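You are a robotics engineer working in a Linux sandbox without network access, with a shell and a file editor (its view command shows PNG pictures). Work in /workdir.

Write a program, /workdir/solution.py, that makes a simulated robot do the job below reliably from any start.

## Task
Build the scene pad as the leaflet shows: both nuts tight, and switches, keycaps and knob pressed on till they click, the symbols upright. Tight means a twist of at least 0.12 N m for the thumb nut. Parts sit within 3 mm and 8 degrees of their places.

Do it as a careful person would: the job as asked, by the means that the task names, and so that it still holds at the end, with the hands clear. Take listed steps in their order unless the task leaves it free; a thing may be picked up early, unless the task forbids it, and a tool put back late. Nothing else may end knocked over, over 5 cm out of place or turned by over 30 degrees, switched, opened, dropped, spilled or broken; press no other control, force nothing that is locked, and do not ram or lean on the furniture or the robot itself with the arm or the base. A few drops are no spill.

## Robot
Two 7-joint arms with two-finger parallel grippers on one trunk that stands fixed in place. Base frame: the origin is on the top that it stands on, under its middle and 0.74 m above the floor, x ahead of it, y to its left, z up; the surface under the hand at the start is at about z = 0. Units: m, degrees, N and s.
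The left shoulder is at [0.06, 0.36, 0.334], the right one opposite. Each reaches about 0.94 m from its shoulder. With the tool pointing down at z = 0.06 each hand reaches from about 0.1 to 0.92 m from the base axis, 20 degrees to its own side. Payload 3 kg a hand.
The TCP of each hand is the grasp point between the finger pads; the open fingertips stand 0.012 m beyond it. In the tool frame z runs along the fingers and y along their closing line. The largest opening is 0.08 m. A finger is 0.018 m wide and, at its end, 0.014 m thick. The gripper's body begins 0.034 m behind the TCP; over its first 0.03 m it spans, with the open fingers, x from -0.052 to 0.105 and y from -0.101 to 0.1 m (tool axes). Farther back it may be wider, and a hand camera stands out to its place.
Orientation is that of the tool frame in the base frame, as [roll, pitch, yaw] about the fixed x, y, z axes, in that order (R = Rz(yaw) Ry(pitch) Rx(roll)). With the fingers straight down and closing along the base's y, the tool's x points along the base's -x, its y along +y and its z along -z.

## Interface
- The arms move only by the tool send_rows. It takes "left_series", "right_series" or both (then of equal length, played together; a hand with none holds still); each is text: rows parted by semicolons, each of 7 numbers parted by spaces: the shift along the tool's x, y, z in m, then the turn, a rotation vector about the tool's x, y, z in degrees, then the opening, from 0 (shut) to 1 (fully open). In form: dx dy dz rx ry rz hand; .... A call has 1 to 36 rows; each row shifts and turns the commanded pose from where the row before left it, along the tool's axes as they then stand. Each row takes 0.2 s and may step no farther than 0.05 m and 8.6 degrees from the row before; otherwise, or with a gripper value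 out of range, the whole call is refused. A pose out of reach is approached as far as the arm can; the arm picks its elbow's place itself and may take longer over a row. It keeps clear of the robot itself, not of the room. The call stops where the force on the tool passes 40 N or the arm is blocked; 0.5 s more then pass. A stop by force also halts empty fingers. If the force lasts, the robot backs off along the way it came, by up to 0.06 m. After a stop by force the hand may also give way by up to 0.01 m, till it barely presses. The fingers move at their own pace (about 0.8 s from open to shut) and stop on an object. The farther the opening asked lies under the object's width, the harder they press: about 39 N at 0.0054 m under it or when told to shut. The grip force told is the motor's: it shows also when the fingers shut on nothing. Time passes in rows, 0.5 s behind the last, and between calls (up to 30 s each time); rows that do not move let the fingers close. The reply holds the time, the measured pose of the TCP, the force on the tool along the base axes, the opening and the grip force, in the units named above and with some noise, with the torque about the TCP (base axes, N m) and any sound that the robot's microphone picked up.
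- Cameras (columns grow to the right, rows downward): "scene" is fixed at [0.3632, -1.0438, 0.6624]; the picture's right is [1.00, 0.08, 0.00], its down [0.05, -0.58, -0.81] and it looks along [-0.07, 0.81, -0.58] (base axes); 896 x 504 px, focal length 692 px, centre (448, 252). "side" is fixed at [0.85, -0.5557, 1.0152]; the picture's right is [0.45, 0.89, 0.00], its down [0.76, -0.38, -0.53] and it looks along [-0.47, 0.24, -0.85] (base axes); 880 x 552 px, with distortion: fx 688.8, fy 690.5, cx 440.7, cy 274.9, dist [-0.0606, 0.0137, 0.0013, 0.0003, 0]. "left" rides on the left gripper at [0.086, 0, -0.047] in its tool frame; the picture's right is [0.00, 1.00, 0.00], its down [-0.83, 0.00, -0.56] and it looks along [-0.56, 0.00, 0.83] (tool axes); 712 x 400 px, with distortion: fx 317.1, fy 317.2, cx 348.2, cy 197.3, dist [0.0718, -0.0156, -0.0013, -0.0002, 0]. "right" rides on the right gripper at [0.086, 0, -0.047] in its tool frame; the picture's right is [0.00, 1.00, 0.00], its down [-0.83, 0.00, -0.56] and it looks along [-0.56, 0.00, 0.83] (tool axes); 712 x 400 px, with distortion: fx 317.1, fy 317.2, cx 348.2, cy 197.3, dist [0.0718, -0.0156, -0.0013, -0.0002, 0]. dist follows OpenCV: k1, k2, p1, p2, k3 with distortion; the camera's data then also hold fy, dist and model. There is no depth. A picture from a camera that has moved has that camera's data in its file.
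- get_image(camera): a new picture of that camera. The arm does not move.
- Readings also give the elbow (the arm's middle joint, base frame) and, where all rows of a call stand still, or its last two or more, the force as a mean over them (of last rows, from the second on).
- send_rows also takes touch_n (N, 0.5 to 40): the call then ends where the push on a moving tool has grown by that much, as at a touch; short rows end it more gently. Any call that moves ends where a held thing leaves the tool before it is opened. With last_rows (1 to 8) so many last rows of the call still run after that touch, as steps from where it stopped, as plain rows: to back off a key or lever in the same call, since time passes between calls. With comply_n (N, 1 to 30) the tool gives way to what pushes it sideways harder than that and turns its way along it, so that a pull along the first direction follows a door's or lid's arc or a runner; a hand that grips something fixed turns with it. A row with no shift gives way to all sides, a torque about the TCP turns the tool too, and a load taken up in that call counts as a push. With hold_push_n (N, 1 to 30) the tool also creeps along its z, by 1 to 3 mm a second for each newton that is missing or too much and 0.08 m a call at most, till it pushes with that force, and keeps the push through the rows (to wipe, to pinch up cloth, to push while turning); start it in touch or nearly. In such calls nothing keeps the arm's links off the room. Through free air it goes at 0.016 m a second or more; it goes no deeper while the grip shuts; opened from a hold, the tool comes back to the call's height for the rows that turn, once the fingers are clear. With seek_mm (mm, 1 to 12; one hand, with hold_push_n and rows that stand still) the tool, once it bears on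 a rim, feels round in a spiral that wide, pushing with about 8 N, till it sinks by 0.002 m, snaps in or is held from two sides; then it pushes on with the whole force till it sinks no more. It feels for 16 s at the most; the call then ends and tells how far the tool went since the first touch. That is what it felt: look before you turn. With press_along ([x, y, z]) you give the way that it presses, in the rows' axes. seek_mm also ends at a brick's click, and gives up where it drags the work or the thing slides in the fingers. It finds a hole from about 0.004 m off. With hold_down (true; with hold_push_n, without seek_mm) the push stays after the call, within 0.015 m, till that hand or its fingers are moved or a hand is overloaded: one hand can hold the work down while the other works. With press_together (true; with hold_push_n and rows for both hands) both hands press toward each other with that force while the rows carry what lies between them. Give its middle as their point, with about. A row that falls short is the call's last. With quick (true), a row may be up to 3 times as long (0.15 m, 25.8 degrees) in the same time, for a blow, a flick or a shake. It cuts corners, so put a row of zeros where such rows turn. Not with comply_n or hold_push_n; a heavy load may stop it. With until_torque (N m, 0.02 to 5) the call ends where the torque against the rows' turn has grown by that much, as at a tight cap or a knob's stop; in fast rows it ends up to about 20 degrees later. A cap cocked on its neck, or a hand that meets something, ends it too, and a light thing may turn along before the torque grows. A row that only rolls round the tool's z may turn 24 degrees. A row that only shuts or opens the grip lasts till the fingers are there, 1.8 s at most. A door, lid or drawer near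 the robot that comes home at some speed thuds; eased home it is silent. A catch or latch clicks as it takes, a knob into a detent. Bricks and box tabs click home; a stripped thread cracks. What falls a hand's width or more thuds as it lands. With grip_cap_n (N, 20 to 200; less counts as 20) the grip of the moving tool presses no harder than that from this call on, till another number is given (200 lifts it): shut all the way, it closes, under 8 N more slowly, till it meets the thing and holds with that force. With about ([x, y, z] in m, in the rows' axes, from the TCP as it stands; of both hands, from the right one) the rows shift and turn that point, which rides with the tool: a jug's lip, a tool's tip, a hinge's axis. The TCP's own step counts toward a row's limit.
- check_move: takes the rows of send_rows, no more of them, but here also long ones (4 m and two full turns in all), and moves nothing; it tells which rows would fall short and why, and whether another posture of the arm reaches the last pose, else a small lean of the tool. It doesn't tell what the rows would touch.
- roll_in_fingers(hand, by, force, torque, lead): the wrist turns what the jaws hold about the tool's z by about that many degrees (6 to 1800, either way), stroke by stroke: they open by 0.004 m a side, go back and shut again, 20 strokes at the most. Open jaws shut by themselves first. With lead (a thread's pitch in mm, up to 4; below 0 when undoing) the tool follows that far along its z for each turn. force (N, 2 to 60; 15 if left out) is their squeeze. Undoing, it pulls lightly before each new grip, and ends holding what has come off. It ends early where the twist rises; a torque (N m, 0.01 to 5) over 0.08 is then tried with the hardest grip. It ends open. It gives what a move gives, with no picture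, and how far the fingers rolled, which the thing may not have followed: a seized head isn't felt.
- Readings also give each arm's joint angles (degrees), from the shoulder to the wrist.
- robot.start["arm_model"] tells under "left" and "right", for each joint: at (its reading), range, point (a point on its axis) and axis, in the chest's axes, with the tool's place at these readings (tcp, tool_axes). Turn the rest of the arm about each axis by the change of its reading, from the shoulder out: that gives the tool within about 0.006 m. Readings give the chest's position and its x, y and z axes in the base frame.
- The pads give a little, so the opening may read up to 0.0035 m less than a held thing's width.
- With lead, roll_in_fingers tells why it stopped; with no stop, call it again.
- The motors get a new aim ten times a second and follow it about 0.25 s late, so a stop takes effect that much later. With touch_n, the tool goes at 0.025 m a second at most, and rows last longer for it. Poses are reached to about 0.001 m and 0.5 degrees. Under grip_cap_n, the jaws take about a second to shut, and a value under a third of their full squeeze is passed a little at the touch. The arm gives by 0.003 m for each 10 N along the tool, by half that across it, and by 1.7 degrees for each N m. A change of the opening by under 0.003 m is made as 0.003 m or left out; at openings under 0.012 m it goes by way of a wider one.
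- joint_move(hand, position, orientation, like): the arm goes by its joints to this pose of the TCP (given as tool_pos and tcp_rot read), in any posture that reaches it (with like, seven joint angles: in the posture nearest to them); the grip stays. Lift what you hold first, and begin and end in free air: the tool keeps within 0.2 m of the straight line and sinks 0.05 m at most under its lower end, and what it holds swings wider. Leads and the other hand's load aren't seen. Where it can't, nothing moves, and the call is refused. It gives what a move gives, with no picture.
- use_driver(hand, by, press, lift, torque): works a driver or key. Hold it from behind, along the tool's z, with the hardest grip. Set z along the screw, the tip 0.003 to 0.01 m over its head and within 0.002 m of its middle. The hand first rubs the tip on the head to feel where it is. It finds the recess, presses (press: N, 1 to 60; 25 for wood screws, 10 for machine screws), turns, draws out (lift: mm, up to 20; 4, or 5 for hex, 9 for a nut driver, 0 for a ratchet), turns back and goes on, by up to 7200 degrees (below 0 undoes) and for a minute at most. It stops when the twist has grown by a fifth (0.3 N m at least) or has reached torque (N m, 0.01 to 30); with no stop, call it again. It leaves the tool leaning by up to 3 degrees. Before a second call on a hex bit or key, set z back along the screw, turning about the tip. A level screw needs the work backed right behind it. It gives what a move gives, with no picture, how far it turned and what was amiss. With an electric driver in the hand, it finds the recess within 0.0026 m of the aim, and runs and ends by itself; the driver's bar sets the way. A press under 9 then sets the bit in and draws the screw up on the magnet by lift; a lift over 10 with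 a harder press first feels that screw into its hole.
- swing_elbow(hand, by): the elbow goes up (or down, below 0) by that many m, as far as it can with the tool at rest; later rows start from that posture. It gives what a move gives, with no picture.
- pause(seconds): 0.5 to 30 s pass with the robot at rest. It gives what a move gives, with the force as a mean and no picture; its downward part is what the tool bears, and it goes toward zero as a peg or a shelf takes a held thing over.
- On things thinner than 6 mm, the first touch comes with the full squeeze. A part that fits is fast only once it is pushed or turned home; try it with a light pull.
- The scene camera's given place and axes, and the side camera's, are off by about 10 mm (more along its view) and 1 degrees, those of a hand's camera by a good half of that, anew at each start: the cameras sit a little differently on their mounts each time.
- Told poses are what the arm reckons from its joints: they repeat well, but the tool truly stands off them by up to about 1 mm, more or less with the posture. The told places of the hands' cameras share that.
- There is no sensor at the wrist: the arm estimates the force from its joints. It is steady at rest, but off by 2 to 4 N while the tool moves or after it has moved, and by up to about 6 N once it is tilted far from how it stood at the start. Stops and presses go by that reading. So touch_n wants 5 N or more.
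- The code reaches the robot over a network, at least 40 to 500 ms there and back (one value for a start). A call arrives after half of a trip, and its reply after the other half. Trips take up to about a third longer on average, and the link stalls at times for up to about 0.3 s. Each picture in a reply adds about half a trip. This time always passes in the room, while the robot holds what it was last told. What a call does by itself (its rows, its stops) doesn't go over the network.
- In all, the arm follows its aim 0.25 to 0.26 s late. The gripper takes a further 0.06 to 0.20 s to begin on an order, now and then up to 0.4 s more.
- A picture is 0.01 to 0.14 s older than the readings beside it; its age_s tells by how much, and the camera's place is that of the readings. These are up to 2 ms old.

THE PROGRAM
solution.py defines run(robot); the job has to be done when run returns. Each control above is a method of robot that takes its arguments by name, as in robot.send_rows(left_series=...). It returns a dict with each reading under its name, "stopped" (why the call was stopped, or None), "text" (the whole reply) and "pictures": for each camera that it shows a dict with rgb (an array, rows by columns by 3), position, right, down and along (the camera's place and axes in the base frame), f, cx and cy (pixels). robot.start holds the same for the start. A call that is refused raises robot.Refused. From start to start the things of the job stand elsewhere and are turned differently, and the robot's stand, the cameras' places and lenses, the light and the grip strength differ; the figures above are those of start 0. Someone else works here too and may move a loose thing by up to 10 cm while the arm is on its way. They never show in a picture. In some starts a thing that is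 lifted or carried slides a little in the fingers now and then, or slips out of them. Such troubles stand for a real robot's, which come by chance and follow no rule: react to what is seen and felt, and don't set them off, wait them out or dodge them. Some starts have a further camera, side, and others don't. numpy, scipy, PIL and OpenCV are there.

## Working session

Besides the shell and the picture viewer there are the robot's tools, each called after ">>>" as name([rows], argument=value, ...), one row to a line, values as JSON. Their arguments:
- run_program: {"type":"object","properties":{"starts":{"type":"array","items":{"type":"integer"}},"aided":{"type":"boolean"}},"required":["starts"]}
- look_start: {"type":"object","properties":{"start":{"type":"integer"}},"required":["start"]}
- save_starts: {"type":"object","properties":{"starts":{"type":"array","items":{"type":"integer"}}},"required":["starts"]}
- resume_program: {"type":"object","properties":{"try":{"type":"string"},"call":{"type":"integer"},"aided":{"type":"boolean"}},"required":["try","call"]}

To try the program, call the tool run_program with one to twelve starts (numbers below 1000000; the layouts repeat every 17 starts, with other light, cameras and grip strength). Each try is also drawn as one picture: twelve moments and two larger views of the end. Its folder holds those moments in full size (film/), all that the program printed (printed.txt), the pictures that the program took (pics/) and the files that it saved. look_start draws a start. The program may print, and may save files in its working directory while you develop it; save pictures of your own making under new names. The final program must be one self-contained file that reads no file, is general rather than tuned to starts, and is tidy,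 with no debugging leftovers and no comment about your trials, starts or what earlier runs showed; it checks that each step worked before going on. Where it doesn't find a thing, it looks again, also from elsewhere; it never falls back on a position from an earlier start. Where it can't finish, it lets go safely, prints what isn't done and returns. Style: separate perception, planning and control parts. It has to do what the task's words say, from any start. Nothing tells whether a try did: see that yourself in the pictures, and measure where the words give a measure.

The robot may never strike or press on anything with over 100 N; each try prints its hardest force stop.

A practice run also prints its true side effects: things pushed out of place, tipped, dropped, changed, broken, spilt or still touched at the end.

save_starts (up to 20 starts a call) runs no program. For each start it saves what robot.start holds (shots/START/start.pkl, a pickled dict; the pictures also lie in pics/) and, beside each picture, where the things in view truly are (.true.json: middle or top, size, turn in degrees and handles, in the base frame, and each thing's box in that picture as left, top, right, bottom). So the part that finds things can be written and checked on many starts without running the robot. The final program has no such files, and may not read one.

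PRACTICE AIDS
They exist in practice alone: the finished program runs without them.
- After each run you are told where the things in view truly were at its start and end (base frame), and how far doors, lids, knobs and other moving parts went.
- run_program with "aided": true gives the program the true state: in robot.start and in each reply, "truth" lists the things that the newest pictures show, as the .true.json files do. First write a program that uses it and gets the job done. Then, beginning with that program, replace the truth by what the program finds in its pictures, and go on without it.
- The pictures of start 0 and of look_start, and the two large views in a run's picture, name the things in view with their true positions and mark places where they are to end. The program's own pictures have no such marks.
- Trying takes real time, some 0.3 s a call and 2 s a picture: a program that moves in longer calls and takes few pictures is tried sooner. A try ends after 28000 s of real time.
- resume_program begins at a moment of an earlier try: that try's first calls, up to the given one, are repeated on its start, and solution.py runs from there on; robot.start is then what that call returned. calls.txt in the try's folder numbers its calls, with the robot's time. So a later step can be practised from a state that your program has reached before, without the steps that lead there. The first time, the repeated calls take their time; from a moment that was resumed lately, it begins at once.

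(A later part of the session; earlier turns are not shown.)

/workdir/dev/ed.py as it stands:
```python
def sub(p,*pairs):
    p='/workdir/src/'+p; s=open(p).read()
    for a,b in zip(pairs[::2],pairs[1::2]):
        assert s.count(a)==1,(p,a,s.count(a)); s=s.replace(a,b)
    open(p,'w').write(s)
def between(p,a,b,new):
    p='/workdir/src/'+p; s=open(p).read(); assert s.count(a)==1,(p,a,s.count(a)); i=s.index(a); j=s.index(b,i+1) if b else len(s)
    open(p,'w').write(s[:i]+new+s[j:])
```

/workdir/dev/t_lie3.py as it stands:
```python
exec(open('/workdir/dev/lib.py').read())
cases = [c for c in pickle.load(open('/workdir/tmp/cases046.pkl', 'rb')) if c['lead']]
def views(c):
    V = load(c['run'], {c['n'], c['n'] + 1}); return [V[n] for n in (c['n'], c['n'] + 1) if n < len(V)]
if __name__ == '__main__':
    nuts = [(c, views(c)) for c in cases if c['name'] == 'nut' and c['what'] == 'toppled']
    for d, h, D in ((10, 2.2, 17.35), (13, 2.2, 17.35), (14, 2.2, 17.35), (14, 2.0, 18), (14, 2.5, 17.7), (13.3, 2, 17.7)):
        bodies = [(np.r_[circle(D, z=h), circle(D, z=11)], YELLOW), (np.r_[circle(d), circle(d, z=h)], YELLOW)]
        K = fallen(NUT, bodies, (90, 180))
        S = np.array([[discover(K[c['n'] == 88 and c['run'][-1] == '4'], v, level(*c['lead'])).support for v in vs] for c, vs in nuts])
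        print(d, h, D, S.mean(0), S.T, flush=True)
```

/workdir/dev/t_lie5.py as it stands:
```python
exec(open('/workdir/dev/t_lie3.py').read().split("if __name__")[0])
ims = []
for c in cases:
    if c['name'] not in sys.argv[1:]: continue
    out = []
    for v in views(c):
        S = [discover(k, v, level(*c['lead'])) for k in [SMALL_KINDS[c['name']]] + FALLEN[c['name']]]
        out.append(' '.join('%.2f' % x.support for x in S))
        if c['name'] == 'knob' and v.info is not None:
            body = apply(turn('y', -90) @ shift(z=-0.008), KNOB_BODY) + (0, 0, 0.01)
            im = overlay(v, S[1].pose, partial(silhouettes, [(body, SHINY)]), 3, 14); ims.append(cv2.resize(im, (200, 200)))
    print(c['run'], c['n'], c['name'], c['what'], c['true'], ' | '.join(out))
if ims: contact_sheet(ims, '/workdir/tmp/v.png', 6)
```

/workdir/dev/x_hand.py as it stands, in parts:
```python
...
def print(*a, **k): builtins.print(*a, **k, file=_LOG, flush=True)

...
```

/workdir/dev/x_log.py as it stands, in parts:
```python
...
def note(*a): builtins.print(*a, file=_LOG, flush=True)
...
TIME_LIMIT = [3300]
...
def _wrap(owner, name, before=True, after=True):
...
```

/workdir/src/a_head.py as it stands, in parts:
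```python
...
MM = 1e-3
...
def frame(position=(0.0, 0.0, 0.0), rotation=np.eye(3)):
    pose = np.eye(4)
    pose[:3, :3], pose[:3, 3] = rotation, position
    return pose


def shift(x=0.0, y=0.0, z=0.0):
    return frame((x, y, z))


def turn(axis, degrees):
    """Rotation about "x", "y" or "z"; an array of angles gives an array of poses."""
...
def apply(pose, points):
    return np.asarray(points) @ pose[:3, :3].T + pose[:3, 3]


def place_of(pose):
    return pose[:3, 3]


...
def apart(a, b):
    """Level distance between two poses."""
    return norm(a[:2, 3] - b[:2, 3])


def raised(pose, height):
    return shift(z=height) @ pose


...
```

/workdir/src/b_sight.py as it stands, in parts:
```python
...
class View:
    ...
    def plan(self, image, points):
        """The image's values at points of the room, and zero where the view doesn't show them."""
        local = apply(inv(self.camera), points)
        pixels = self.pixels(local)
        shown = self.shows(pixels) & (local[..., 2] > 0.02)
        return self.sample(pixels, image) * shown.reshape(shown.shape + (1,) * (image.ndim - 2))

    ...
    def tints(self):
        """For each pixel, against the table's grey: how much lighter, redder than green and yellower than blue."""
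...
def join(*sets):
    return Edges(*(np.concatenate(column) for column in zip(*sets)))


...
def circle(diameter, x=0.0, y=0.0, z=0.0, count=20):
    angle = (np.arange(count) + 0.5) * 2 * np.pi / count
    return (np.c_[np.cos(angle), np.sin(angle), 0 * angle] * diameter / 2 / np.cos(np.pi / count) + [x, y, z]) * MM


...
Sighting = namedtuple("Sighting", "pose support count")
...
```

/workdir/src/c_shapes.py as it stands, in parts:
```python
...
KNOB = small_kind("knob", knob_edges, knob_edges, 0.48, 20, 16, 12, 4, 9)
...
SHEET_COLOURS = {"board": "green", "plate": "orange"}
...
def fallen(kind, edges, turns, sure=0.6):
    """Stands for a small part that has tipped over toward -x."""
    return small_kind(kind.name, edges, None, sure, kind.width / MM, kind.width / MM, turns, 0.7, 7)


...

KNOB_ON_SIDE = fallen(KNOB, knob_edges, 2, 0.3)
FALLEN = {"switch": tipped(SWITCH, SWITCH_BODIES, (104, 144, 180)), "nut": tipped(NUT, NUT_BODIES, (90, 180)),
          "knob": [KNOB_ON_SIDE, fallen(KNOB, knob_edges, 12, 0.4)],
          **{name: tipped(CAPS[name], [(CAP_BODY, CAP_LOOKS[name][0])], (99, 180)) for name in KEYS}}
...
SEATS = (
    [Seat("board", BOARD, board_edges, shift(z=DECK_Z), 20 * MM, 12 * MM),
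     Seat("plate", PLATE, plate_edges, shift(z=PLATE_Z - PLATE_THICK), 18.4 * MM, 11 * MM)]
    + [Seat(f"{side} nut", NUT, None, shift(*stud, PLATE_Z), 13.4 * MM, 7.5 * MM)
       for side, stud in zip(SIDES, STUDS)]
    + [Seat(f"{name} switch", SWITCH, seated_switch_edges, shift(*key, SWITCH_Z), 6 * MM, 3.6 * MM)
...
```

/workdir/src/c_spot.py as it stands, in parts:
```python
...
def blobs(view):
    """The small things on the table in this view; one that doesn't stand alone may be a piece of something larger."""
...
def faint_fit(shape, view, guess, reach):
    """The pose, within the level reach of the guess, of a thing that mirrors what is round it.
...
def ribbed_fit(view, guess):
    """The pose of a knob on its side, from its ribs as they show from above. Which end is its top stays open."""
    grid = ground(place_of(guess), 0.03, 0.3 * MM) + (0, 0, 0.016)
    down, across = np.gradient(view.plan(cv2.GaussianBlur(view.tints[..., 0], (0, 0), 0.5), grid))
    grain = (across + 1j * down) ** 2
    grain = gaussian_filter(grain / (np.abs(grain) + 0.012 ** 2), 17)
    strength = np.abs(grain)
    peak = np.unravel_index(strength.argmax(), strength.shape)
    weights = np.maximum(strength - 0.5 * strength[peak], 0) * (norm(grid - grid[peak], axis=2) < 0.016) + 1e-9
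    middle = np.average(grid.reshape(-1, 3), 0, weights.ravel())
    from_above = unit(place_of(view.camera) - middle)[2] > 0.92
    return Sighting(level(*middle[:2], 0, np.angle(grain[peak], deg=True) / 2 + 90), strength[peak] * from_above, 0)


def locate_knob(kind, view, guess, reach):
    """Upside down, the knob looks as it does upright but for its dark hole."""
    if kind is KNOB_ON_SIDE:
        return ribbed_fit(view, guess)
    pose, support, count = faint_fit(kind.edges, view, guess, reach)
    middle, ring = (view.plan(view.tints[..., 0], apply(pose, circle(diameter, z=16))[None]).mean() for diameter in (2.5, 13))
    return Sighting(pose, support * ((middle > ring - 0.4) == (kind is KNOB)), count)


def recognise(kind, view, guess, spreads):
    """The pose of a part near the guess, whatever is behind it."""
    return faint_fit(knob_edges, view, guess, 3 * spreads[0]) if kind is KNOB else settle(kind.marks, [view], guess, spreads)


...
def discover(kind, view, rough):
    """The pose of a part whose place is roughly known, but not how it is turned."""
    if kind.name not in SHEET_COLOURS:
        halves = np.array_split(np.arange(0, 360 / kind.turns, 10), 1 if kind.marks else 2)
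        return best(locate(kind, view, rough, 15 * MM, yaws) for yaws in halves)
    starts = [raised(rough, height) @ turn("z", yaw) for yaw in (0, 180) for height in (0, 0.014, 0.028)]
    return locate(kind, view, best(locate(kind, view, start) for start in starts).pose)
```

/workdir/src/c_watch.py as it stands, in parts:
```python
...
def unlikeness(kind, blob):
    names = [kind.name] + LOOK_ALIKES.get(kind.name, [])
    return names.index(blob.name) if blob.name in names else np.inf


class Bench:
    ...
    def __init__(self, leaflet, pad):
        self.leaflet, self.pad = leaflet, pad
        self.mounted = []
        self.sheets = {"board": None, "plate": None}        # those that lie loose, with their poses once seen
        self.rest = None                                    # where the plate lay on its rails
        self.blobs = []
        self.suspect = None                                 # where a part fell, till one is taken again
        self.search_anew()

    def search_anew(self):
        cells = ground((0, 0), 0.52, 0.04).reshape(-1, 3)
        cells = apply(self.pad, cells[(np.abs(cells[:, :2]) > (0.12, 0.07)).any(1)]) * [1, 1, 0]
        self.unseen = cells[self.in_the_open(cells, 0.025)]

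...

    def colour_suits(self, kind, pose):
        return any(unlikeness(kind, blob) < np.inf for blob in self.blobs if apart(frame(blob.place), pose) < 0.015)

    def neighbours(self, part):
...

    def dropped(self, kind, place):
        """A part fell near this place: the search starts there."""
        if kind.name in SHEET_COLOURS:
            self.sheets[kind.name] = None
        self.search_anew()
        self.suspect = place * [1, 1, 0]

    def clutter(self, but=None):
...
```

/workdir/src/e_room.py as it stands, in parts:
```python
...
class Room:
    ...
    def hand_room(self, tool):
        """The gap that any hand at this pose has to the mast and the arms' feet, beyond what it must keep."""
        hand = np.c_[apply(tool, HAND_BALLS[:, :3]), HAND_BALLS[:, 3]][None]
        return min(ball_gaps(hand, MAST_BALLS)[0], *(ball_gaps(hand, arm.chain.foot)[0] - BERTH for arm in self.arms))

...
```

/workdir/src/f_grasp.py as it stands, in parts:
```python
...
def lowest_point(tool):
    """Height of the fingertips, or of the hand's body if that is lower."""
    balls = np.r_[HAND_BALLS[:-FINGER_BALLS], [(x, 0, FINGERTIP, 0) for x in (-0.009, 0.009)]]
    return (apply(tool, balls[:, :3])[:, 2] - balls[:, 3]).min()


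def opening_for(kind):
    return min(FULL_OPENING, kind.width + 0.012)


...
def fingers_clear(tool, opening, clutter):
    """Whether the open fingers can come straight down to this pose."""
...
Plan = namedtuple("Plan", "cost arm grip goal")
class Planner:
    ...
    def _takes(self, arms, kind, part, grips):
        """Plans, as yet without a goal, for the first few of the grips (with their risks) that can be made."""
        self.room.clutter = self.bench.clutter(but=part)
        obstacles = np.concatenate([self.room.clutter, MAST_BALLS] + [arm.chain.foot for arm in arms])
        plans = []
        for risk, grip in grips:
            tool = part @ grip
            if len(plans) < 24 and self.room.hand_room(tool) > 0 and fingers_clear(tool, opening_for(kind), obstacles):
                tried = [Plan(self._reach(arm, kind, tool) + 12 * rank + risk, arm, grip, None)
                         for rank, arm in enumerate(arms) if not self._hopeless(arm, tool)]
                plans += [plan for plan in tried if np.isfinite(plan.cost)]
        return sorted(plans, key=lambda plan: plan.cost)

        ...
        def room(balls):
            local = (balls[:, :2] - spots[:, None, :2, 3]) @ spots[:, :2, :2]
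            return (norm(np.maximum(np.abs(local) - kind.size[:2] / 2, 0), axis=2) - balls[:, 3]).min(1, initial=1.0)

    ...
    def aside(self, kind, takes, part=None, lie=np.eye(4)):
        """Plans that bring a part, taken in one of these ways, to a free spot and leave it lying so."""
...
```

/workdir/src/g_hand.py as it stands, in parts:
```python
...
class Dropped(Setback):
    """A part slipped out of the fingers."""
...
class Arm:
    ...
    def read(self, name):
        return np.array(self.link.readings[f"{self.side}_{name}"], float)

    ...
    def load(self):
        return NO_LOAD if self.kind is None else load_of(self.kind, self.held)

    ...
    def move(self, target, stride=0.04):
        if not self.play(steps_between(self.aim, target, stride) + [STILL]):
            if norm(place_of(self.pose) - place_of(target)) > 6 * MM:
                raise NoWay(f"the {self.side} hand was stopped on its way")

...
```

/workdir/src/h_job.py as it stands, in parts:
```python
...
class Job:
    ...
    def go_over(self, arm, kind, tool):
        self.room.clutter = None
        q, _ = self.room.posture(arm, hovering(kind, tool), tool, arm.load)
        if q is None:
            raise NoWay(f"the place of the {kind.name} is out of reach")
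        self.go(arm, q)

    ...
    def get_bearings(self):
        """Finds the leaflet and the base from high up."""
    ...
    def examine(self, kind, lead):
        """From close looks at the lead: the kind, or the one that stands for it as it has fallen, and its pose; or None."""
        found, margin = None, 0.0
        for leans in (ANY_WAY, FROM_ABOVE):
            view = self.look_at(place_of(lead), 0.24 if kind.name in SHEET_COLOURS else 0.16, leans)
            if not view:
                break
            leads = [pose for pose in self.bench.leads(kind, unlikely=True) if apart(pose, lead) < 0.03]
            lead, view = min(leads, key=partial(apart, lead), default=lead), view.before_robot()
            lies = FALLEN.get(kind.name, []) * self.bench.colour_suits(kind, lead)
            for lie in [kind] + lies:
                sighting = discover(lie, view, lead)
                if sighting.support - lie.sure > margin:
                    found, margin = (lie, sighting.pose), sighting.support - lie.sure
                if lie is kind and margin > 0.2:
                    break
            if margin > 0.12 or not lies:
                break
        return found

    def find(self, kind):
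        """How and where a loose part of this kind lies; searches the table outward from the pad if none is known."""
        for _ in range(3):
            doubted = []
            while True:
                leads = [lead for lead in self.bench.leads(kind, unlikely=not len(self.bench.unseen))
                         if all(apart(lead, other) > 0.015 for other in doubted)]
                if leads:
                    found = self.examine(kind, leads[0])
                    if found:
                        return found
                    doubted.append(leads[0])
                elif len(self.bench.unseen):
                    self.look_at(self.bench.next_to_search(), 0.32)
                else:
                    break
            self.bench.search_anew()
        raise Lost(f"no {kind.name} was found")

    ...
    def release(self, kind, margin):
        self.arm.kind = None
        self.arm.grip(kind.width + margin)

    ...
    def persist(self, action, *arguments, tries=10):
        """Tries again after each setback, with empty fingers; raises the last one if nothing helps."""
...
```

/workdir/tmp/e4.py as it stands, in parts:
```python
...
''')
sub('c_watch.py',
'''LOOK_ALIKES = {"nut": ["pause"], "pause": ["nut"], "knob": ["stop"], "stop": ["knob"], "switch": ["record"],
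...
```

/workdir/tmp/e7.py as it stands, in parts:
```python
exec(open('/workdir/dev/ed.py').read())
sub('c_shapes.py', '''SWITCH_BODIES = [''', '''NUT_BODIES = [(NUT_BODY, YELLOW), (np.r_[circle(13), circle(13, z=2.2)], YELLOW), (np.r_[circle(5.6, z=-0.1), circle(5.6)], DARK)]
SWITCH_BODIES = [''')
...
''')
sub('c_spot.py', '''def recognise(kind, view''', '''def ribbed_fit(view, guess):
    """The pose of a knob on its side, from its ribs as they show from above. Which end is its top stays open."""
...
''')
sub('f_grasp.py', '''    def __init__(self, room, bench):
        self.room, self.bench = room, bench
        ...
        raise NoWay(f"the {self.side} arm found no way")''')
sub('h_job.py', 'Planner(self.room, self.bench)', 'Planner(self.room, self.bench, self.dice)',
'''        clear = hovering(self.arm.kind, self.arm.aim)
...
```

```bash
cd /workdir; cat > tmp/e8.py <<'E'
exec(open('/workdir/dev/ed.py').read())
sub('c_spot.py', '''    down, across = np.gradient(view.plan(cv2.GaussianBlur(view.tints[..., 0], (0, 0), 0.5), grid))
''', '''    fine, coarse = (cv2.GaussianBlur(view.tints[..., 0], (0, 0), blur) for blur in (0.5, 1.5))
    down, across = np.gradient(view.plan(fine - coarse, grid))
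''', '0.012 ** 2), 17)', '0.016 ** 2), 17)')
between('c_spot.py', 'def locate_knob(', 'def recognise(', '''def locate_knob(kind, view, guess, reach):
    """The knob's outline says little about how it lies: on its side it shows its ribs, and upside down its dark hole."""
    ribs = ribbed_fit(view, guess)
    if kind is KNOB_ON_SIDE:
        return ribs
    pose, support, count = faint_fit(kind.edges, view, guess, reach)
    middle, ring = (view.plan(view.tints[..., 0], apply(pose, circle(diameter, z=16))[None]).mean() for diameter in (2.5, 13))
    suits = ribs.support < KNOB_ON_SIDE.sure and (middle > ring - 0.45) == (kind is KNOB)
    return Sighting(pose, support * suits, count)


''')
sub('c_shapes.py', 'fallen(KNOB, knob_edges, 2, 0.3)', 'fallen(KNOB, knob_edges, 2, 0.28)')
sub('c_watch.py', '''        self.suspect = None                                 # where a part fell, till one is taken again
''', '''        self.suspect = None                                 # where a part fell, till one is taken again
        self.astray = set()                                 # names of the kinds that fell or were missed
''', '''    def colour_suits(self, kind, pose):
        return any(unlikeness(kind, blob) < np.inf for blob in self.blobs if apart(frame(blob.place), pose) < 0.015)
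''', '''    def other_lies(self, kind, pose):
        """The fallen kinds that have to be reckoned with at this pose."""
        alike = any(unlikeness(kind, blob) < np.inf for blob in self.blobs if apart(frame(blob.place), pose) < 0.015)
        return FALLEN.get(kind.name, []) if alike and kind.name in self.astray else []
''', '''    def dropped(self, kind, place):
        """A part fell near this place: the search starts there."""
        if kind.name in SHEET_COLOURS:
            self.sheets[kind.name] = None
        self.search_anew()
        self.suspect = place * [1, 1, 0]
''', '''    def missed(self, kind):
        self.astray.add(kind.name)
        self.search_anew()

    def dropped(self, kind, place):
        """A part fell near this place: the search starts there."""
        if kind.name in SHEET_COLOURS:
            self.sheets[kind.name] = None
        self.missed(kind)
        self.suspect = place * [1, 1, 0]
''')
sub('h_job.py', 'FALLEN.get(kind.name, []) * self.bench.colour_suits(kind, lead)', 'self.bench.other_lies(kind, lead)',
'''            self.bench.search_anew()
        raise Lost''', '''            self.bench.missed(kind)
        raise Lost''')
E
python tmp/e8.py; python dev/t_lie5.py knob; cat dev/q5.py
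cat > dev/t_names.py <<'E'
exec(open('/workdir/dev/t_lie3.py').read().split("if __name__")[0])
for c in cases:
    out = []
    for v in views(c):
        B = [b for b in blobs(v) if norm(b.place[:2] - c['lead']) < 0.02]
        out.append(','.join(b.name + ('' if b.alone else '?') for b in B))
    if any(o.split(',')[0] != c['name'] for o in out): print(c['run'], c['n'], c['name'], c['what'], c['true'], out)
E
python dev/t_names.py
```

```text
046_start2 28 knob toppled [] 0.39 0.00 0.00 | 0.00 0.42 0.00
046_start4 42 knob toppled [] 0.00 0.53 0.00 | 0.00 0.50 0.00
046_start6 40 knob toppled [] 0.42 0.00 0.00 | 0.00 0.48 0.00
046_start8 34 knob toppled [] 0.38 0.00 0.00 | 0.00 0.44 0.00
046_start9 28 knob toppled [] 0.30 0.00 0.00 | 0.00 0.46 0.00
046_start10 59 knob toppled [] 0.54 0.00 0.00 | 0.00 0.49 0.00
046_start11 26 knob toppled [] 0.32 0.00 0.00 | 0.00 0.36 0.00

for _n in 'try_to_take move_aside make_room'.split(): _wrap(Job, _n)
_insert5 = Job.insert
SABOTAGED = set()
def _sabotage(self, seat, goal):
    if seat.label in SABOTAGED or (seat.kind.name in SHEET_COLOURS and not SHEETS_TOO):
        return _insert5(self, seat, goal)
    SABOTAGED.add(seat.label)
    rng = np.random.default_rng(int(abs(self.bench.leaflet[0, 3]) * 1e5) + len(self.bench.mounted))
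    mode = rng.choice(['hover', 'low', 'random', 'in'], p=[0.3, 0.25, 0.35, 0.1]); arm = self.arm
    tool = self.bench.pad @ goal @ inv(arm.held)
    if mode == 'in':
        _insert5(self, seat, goal)
    else:
        if mode == 'random': tool = frame(self.bench.pad[:3, :3] @ (np.r_[rng.uniform(-0.085, 0.085), rng.uniform(-0.04, 0.04), 0] - seat.pose[:3, 3] * [1, 1, 0])) @ tool
        self.go_over(arm, seat.kind, tool)
        if mode == 'low': arm.move(raised(tool, seat.entry + 0.012), 0.02)
    kind = arm.kind; self.release(kind, 0.006)
    print('SABOTAGE', seat.label, mode); note('SABOTAGE', seat.label, mode)
    raise Dropped(kind, place_of(arm.pose))
Job.insert = _sabotage
SHEETS_TOO = False
def _build(self):
    self.get_bearings()
    for arm in self.room.arms:
        with suppress(Setback): self.persist(self.calibrate, arm, tries=3)
    for seat in SEATS:
        try: self.persist(self.mount, seat, tries=5)
        except Setback:
            print('FAILED', seat.label); raise
Job.build = _build
046_start0 37 switch inverted [(180, 8.0)] ['knob', 'knob']
046_start0 62 plus back [(0, 5.0)] ['plus', '']
046_start2 64 switch toppled [(104, 7.0)] ['switch?', 'knob']
046_start4 25 switch toppled [(104, 7.0)] ['stop', 'stop']
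046_start4 31 switch back [(0, 8.0)] ['switch', '']
046_start4 77 pause back [(0, 5.0)] ['pause', '']
046_start6 88 nut toppled [] ['', 'nut?']
046_start7 26 switch toppled [(104, 7.0)] ['stop', 'stop']
046_start7 74 plus back [(0, 5.0)] ['plus', '']
046_start9 53 switch toppled [(104, 7.0)] ['switch', 'stop']
046_start9 64 switch inverted [(144, 7.0)] ['stop', 'stop']
046_start10 41 switch toppled [(104, 7.0)] ['stop', 'stop']
046_start10 71 stop toppled [(100, 8.0)] ['knob', 'knob']
046_start11 38 switch toppled [(104, 7.0)] ['stop', 'stop']
046_start11 54 switch inverted [(180, 8.0)] ['knob', 'knob']
046_start13 20 switch toppled [(104, 7.0)] ['stop', 'switch']
046_start13 26 switch inverted [(180, 8.0)] ['knob', 'knob']
```

```bash
cd /workdir; cat > tmp/e9.py <<'E'
exec(open('/workdir/dev/ed.py').read())
sub('c_spot.py', '''    starts = [raised(rough, height) @ turn("z", yaw) for yaw in (0, 180) for height in (0, 0.014, 0.028)]
''', '''    lies = ((0, 0), (0.014, 0), (0.028, 0), (0.014, 22), (0.014, -22))    # it may have fallen on the pad
    starts = [raised(rough, height) @ turn("x", roll) @ turn("z", yaw) for yaw in (0, 180) for height, roll in lies]
''')
sub('f_grasp.py', '''            if len(plans) < 24 and self.room.hand_room(tool) > 0 and fingers_clear(tool, opening_for(kind), obstacles):
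''', '''            if len(plans) >= 24 or lowest_point(tool) < -6 * MM:
                continue
            if self.room.hand_room(tool) > 0 and fingers_clear(tool, opening_for(kind), obstacles):
''')
E
python tmp/e9.py
python - <<'E'
import pickle
keys = {}
for s in range(17):
    st = pickle.load(open(f'/workdir/shots/{s}/start.pkl', 'rb')); keys[tuple(round(x, 2) for x in (*st['left_tool_pos'], *st['right_tool_pos']))] = s
print(len(keys))
open('/workdir/dev/q7.py', 'w').write('KEYS7 = %r\n' % keys + '''
TIME_LIMIT[0] = 1750
for _n in 'try_to_take move_aside make_room'.split(): _wrap(Job, _n)
_insert5 = Job.insert
TODO = {}
def _sabotage(self, seat, goal):
    if not TODO.get(seat.label): return _insert5(self, seat, goal)
    mode = TODO[seat.label].pop(0); arm = self.arm; rng = self.rng
    tool = self.bench.pad @ goal @ inv(arm.held)
    if mode == 'random':
        to = np.r_[rng.uniform(-0.085, 0.085), rng.uniform(-0.04, 0.04), 0] - seat.pose[:3, 3] * [1, 1, 0]
        tool = frame(self.bench.pad[:3, :3] @ to) @ tool
    if mode == 'table':
        plans = self.planner.aside(seat.kind, [Plan(0, arm, inv(arm.held), None)]); tool = plans[0].goal @ inv(arm.held)
    if mode == 'hover' and seat.kind.name in SHEET_COLOURS: tool = shift(*rng.uniform(-0.004, 0.004, 2)) @ tool
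    self.go_over(arm, seat.kind, tool)
    if mode == 'low': arm.move(raised(shift(*rng.uniform(-0.002, 0.002, 2)) @ tool, seat.entry + 0.012), 0.02)
    if mode == 'table': arm.move(arm.aim @ turn('y', 40), 0.02)
    kind = arm.kind; self.release(kind, 0.006)
    print('SABOTAGE', seat.label, mode, 't', round(self.link.readings['time_s'])); note('SABOTAGE', seat.label, mode)
    raise Dropped(kind, place_of(arm.pose))
Job.insert = _sabotage
def _build(self):
    r = self.link.readings; key = np.array([*r['left_tool_pos'], *r['right_tool_pos']])
    s = KEYS7[min(KEYS7, key=lambda k: norm(key - k))]; self.rng = rng = np.random.default_rng(s)
    self.get_bearings()
    for arm in self.room.arms:
        with suppress(Setback): self.persist(self.calibrate, arm, tries=3)
    if s % 2:
        if s % 4 == 1: TODO['board'] = ['hover', 'random', 'low']
        TODO['plate'] = list(rng.permutation(['hover', 'random', 'low', 'random']))
    else:
        for label in ('record switch', 'play switch', 'record cap', 'play cap', 'knob'):
            TODO[label] = [rng.choice(['hover', 'low', 'random', 'table'], p=[0.2, 0.15, 0.35, 0.3])]
        TODO['knob'] = ['table'] + TODO['knob']
    for seat in SEATS:
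        if seat.label in ('board', 'plate') or seat.label in TODO:
            try: self.persist(self.mount, seat, tries=7); print('ok', seat.label, round(self.link.readings['time_s']))
            except Setback:
                print('FAILED', seat.label)
                if seat.kind.name in SHEET_COLOURS: return
Job.build = _build
Job.finish = lambda self: None
_find7 = Job.find
def _find(self, kind):
    if kind.name not in SHEET_COLOURS: return _find7(self, kind)
    limit = TIME_LIMIT[0]; TIME_LIMIT[0] = min(limit, self.link.readings['time_s'] + 150)
    r = _find7(self, kind); TIME_LIMIT[0] = limit; return r
Job.find = _find
''')
E
python build.py show.py x_log.py q7.py && python -c "import solution" && rm -f log.txt; cat dev/t_reg2.py | head -30
```

```text
17
2570 lines
exec(open('/workdir/dev/lib.py').read())
KINDS={k.name:k for k in [BOARD,PLATE,NUT,SWITCH,KNOB,*CAPS.values()]}
from collections import defaultdict
res=defaultdict(list)
for run in sys.argv[1:]:
    F=[f for f in pickle.load(open(f'/workdir/runs/{run}/fits.pkl','rb')) if f['who'] in('discover','faint') and f['support']>0.3 and (f['shape']!='switch_edges')]
    V=load(run,{f['views'][0] for f in F}); seen=set()
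    for f in F:
        k=KINDS[f['shape'][:-6]]; v=V[f['views'][0]]
        if f['who']=='faint':
            s=faint_fit(knob_edges,v,f['guess'],3*MM); o=f['support']
            if f['views'][0] in seen: continue
            seen.add(f['views'][0])
        else: s=discover(k,v,f['guess'])
        res[k.name,f['who']].append((f['support'],s.support,apart(s.pose,f['pose'])*1e3))
for key in sorted(res):
    a=np.array(res[key]); print(key,len(a),'mean',a.mean(0).round(2),'max shift %.2f'%a[:,2].max(),'lowest',' '.join('%.2f/%.2f'%tuple(r[:2]) for r in a[np.argsort(a[:,1])][:6]))
V=load('045_start30',set(range(240,330))); out=[]
for n in range(240,330):
    v=V[n]; c=v.camera; p=place_of(c)+c[:3,2]*(c[2,3]/-c[2,2])
    if c[2,3]<0.17: out.append('%d(%d,%d) %.2f/%.2f'%(n,*p[:2]*1e3,discover(KNOB,v,frame(p)).support,discover(FALLEN['knob'][0],v,frame(p)).support))
print('; '.join(out))
```

```bash
cd /workdir; sed -i '/^V=load(.045_start30/,$d' dev/t_reg2.py; python dev/t_reg2.py 044_start33 044_start34 044_start37 044_start38 044_start30 2>&1 | cut -c1-170
```

```text
('board', 'discover') 9 mean [0.85 0.85 0.43] max shift 3.69 lowest 0.38/0.38 0.88/0.88 0.89/0.89 0.91/0.91 0.90/0.91 0.92/0.92
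('knob', 'discover') 9 mean [1.13 1.14 0.01] max shift 0.02 lowest 0.66/0.67 0.87/0.84 0.84/0.85 0.87/0.94 0.97/0.97 1.24/1.20
('knob', 'faint') 58 mean [1.15 1.13 0.01] max shift 0.10 lowest 0.54/0.51 0.60/0.57 0.62/0.61 0.70/0.64 0.71/0.69 0.74/0.73
('minus', 'discover') 7 mean [0.94 0.94 0.  ] max shift 0.00 lowest 0.88/0.88 0.90/0.90 0.91/0.91 0.96/0.96 0.96/0.96 0.99/0.99
('nut', 'discover') 16 mean [0.89 0.89 0.  ] max shift 0.01 lowest 0.75/0.75 0.81/0.81 0.82/0.82 0.86/0.86 0.87/0.87 0.87/0.87
('pause', 'discover') 6 mean [0.99 0.99 0.  ] max shift 0.00 lowest 0.96/0.96 0.98/0.98 1.00/1.00 1.00/1.00 1.00/1.00 1.00/1.00
('plate', 'discover') 5 mean [1. 1. 0.] max shift 0.00 lowest 0.99/0.99 0.99/0.99 0.99/0.99 1.00/1.00 1.00/1.00
('play', 'discover') 8 mean [0.94 0.94 0.  ] max shift 0.00 lowest 0.84/0.84 0.92/0.92 0.93/0.93 0.95/0.95 0.95/0.95 0.97/0.97
('plus', 'discover') 8 mean [0.96 0.96 0.  ] max shift 0.00 lowest 0.94/0.94 0.95/0.95 0.95/0.95 0.95/0.95 0.96/0.96 0.97/0.97
('record', 'discover') 9 mean [1. 1. 0.] max shift 0.00 lowest 0.99/0.99 0.99/0.99 0.99/0.99 1.00/1.00 1.00/1.00 1.00/1.00
('stop', 'discover') 8 mean [0.98 0.98 0.  ] max shift 0.00 lowest 0.95/0.95 0.95/0.95 0.97/0.97 1.00/1.00 1.00/1.00 1.00/1.00
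```

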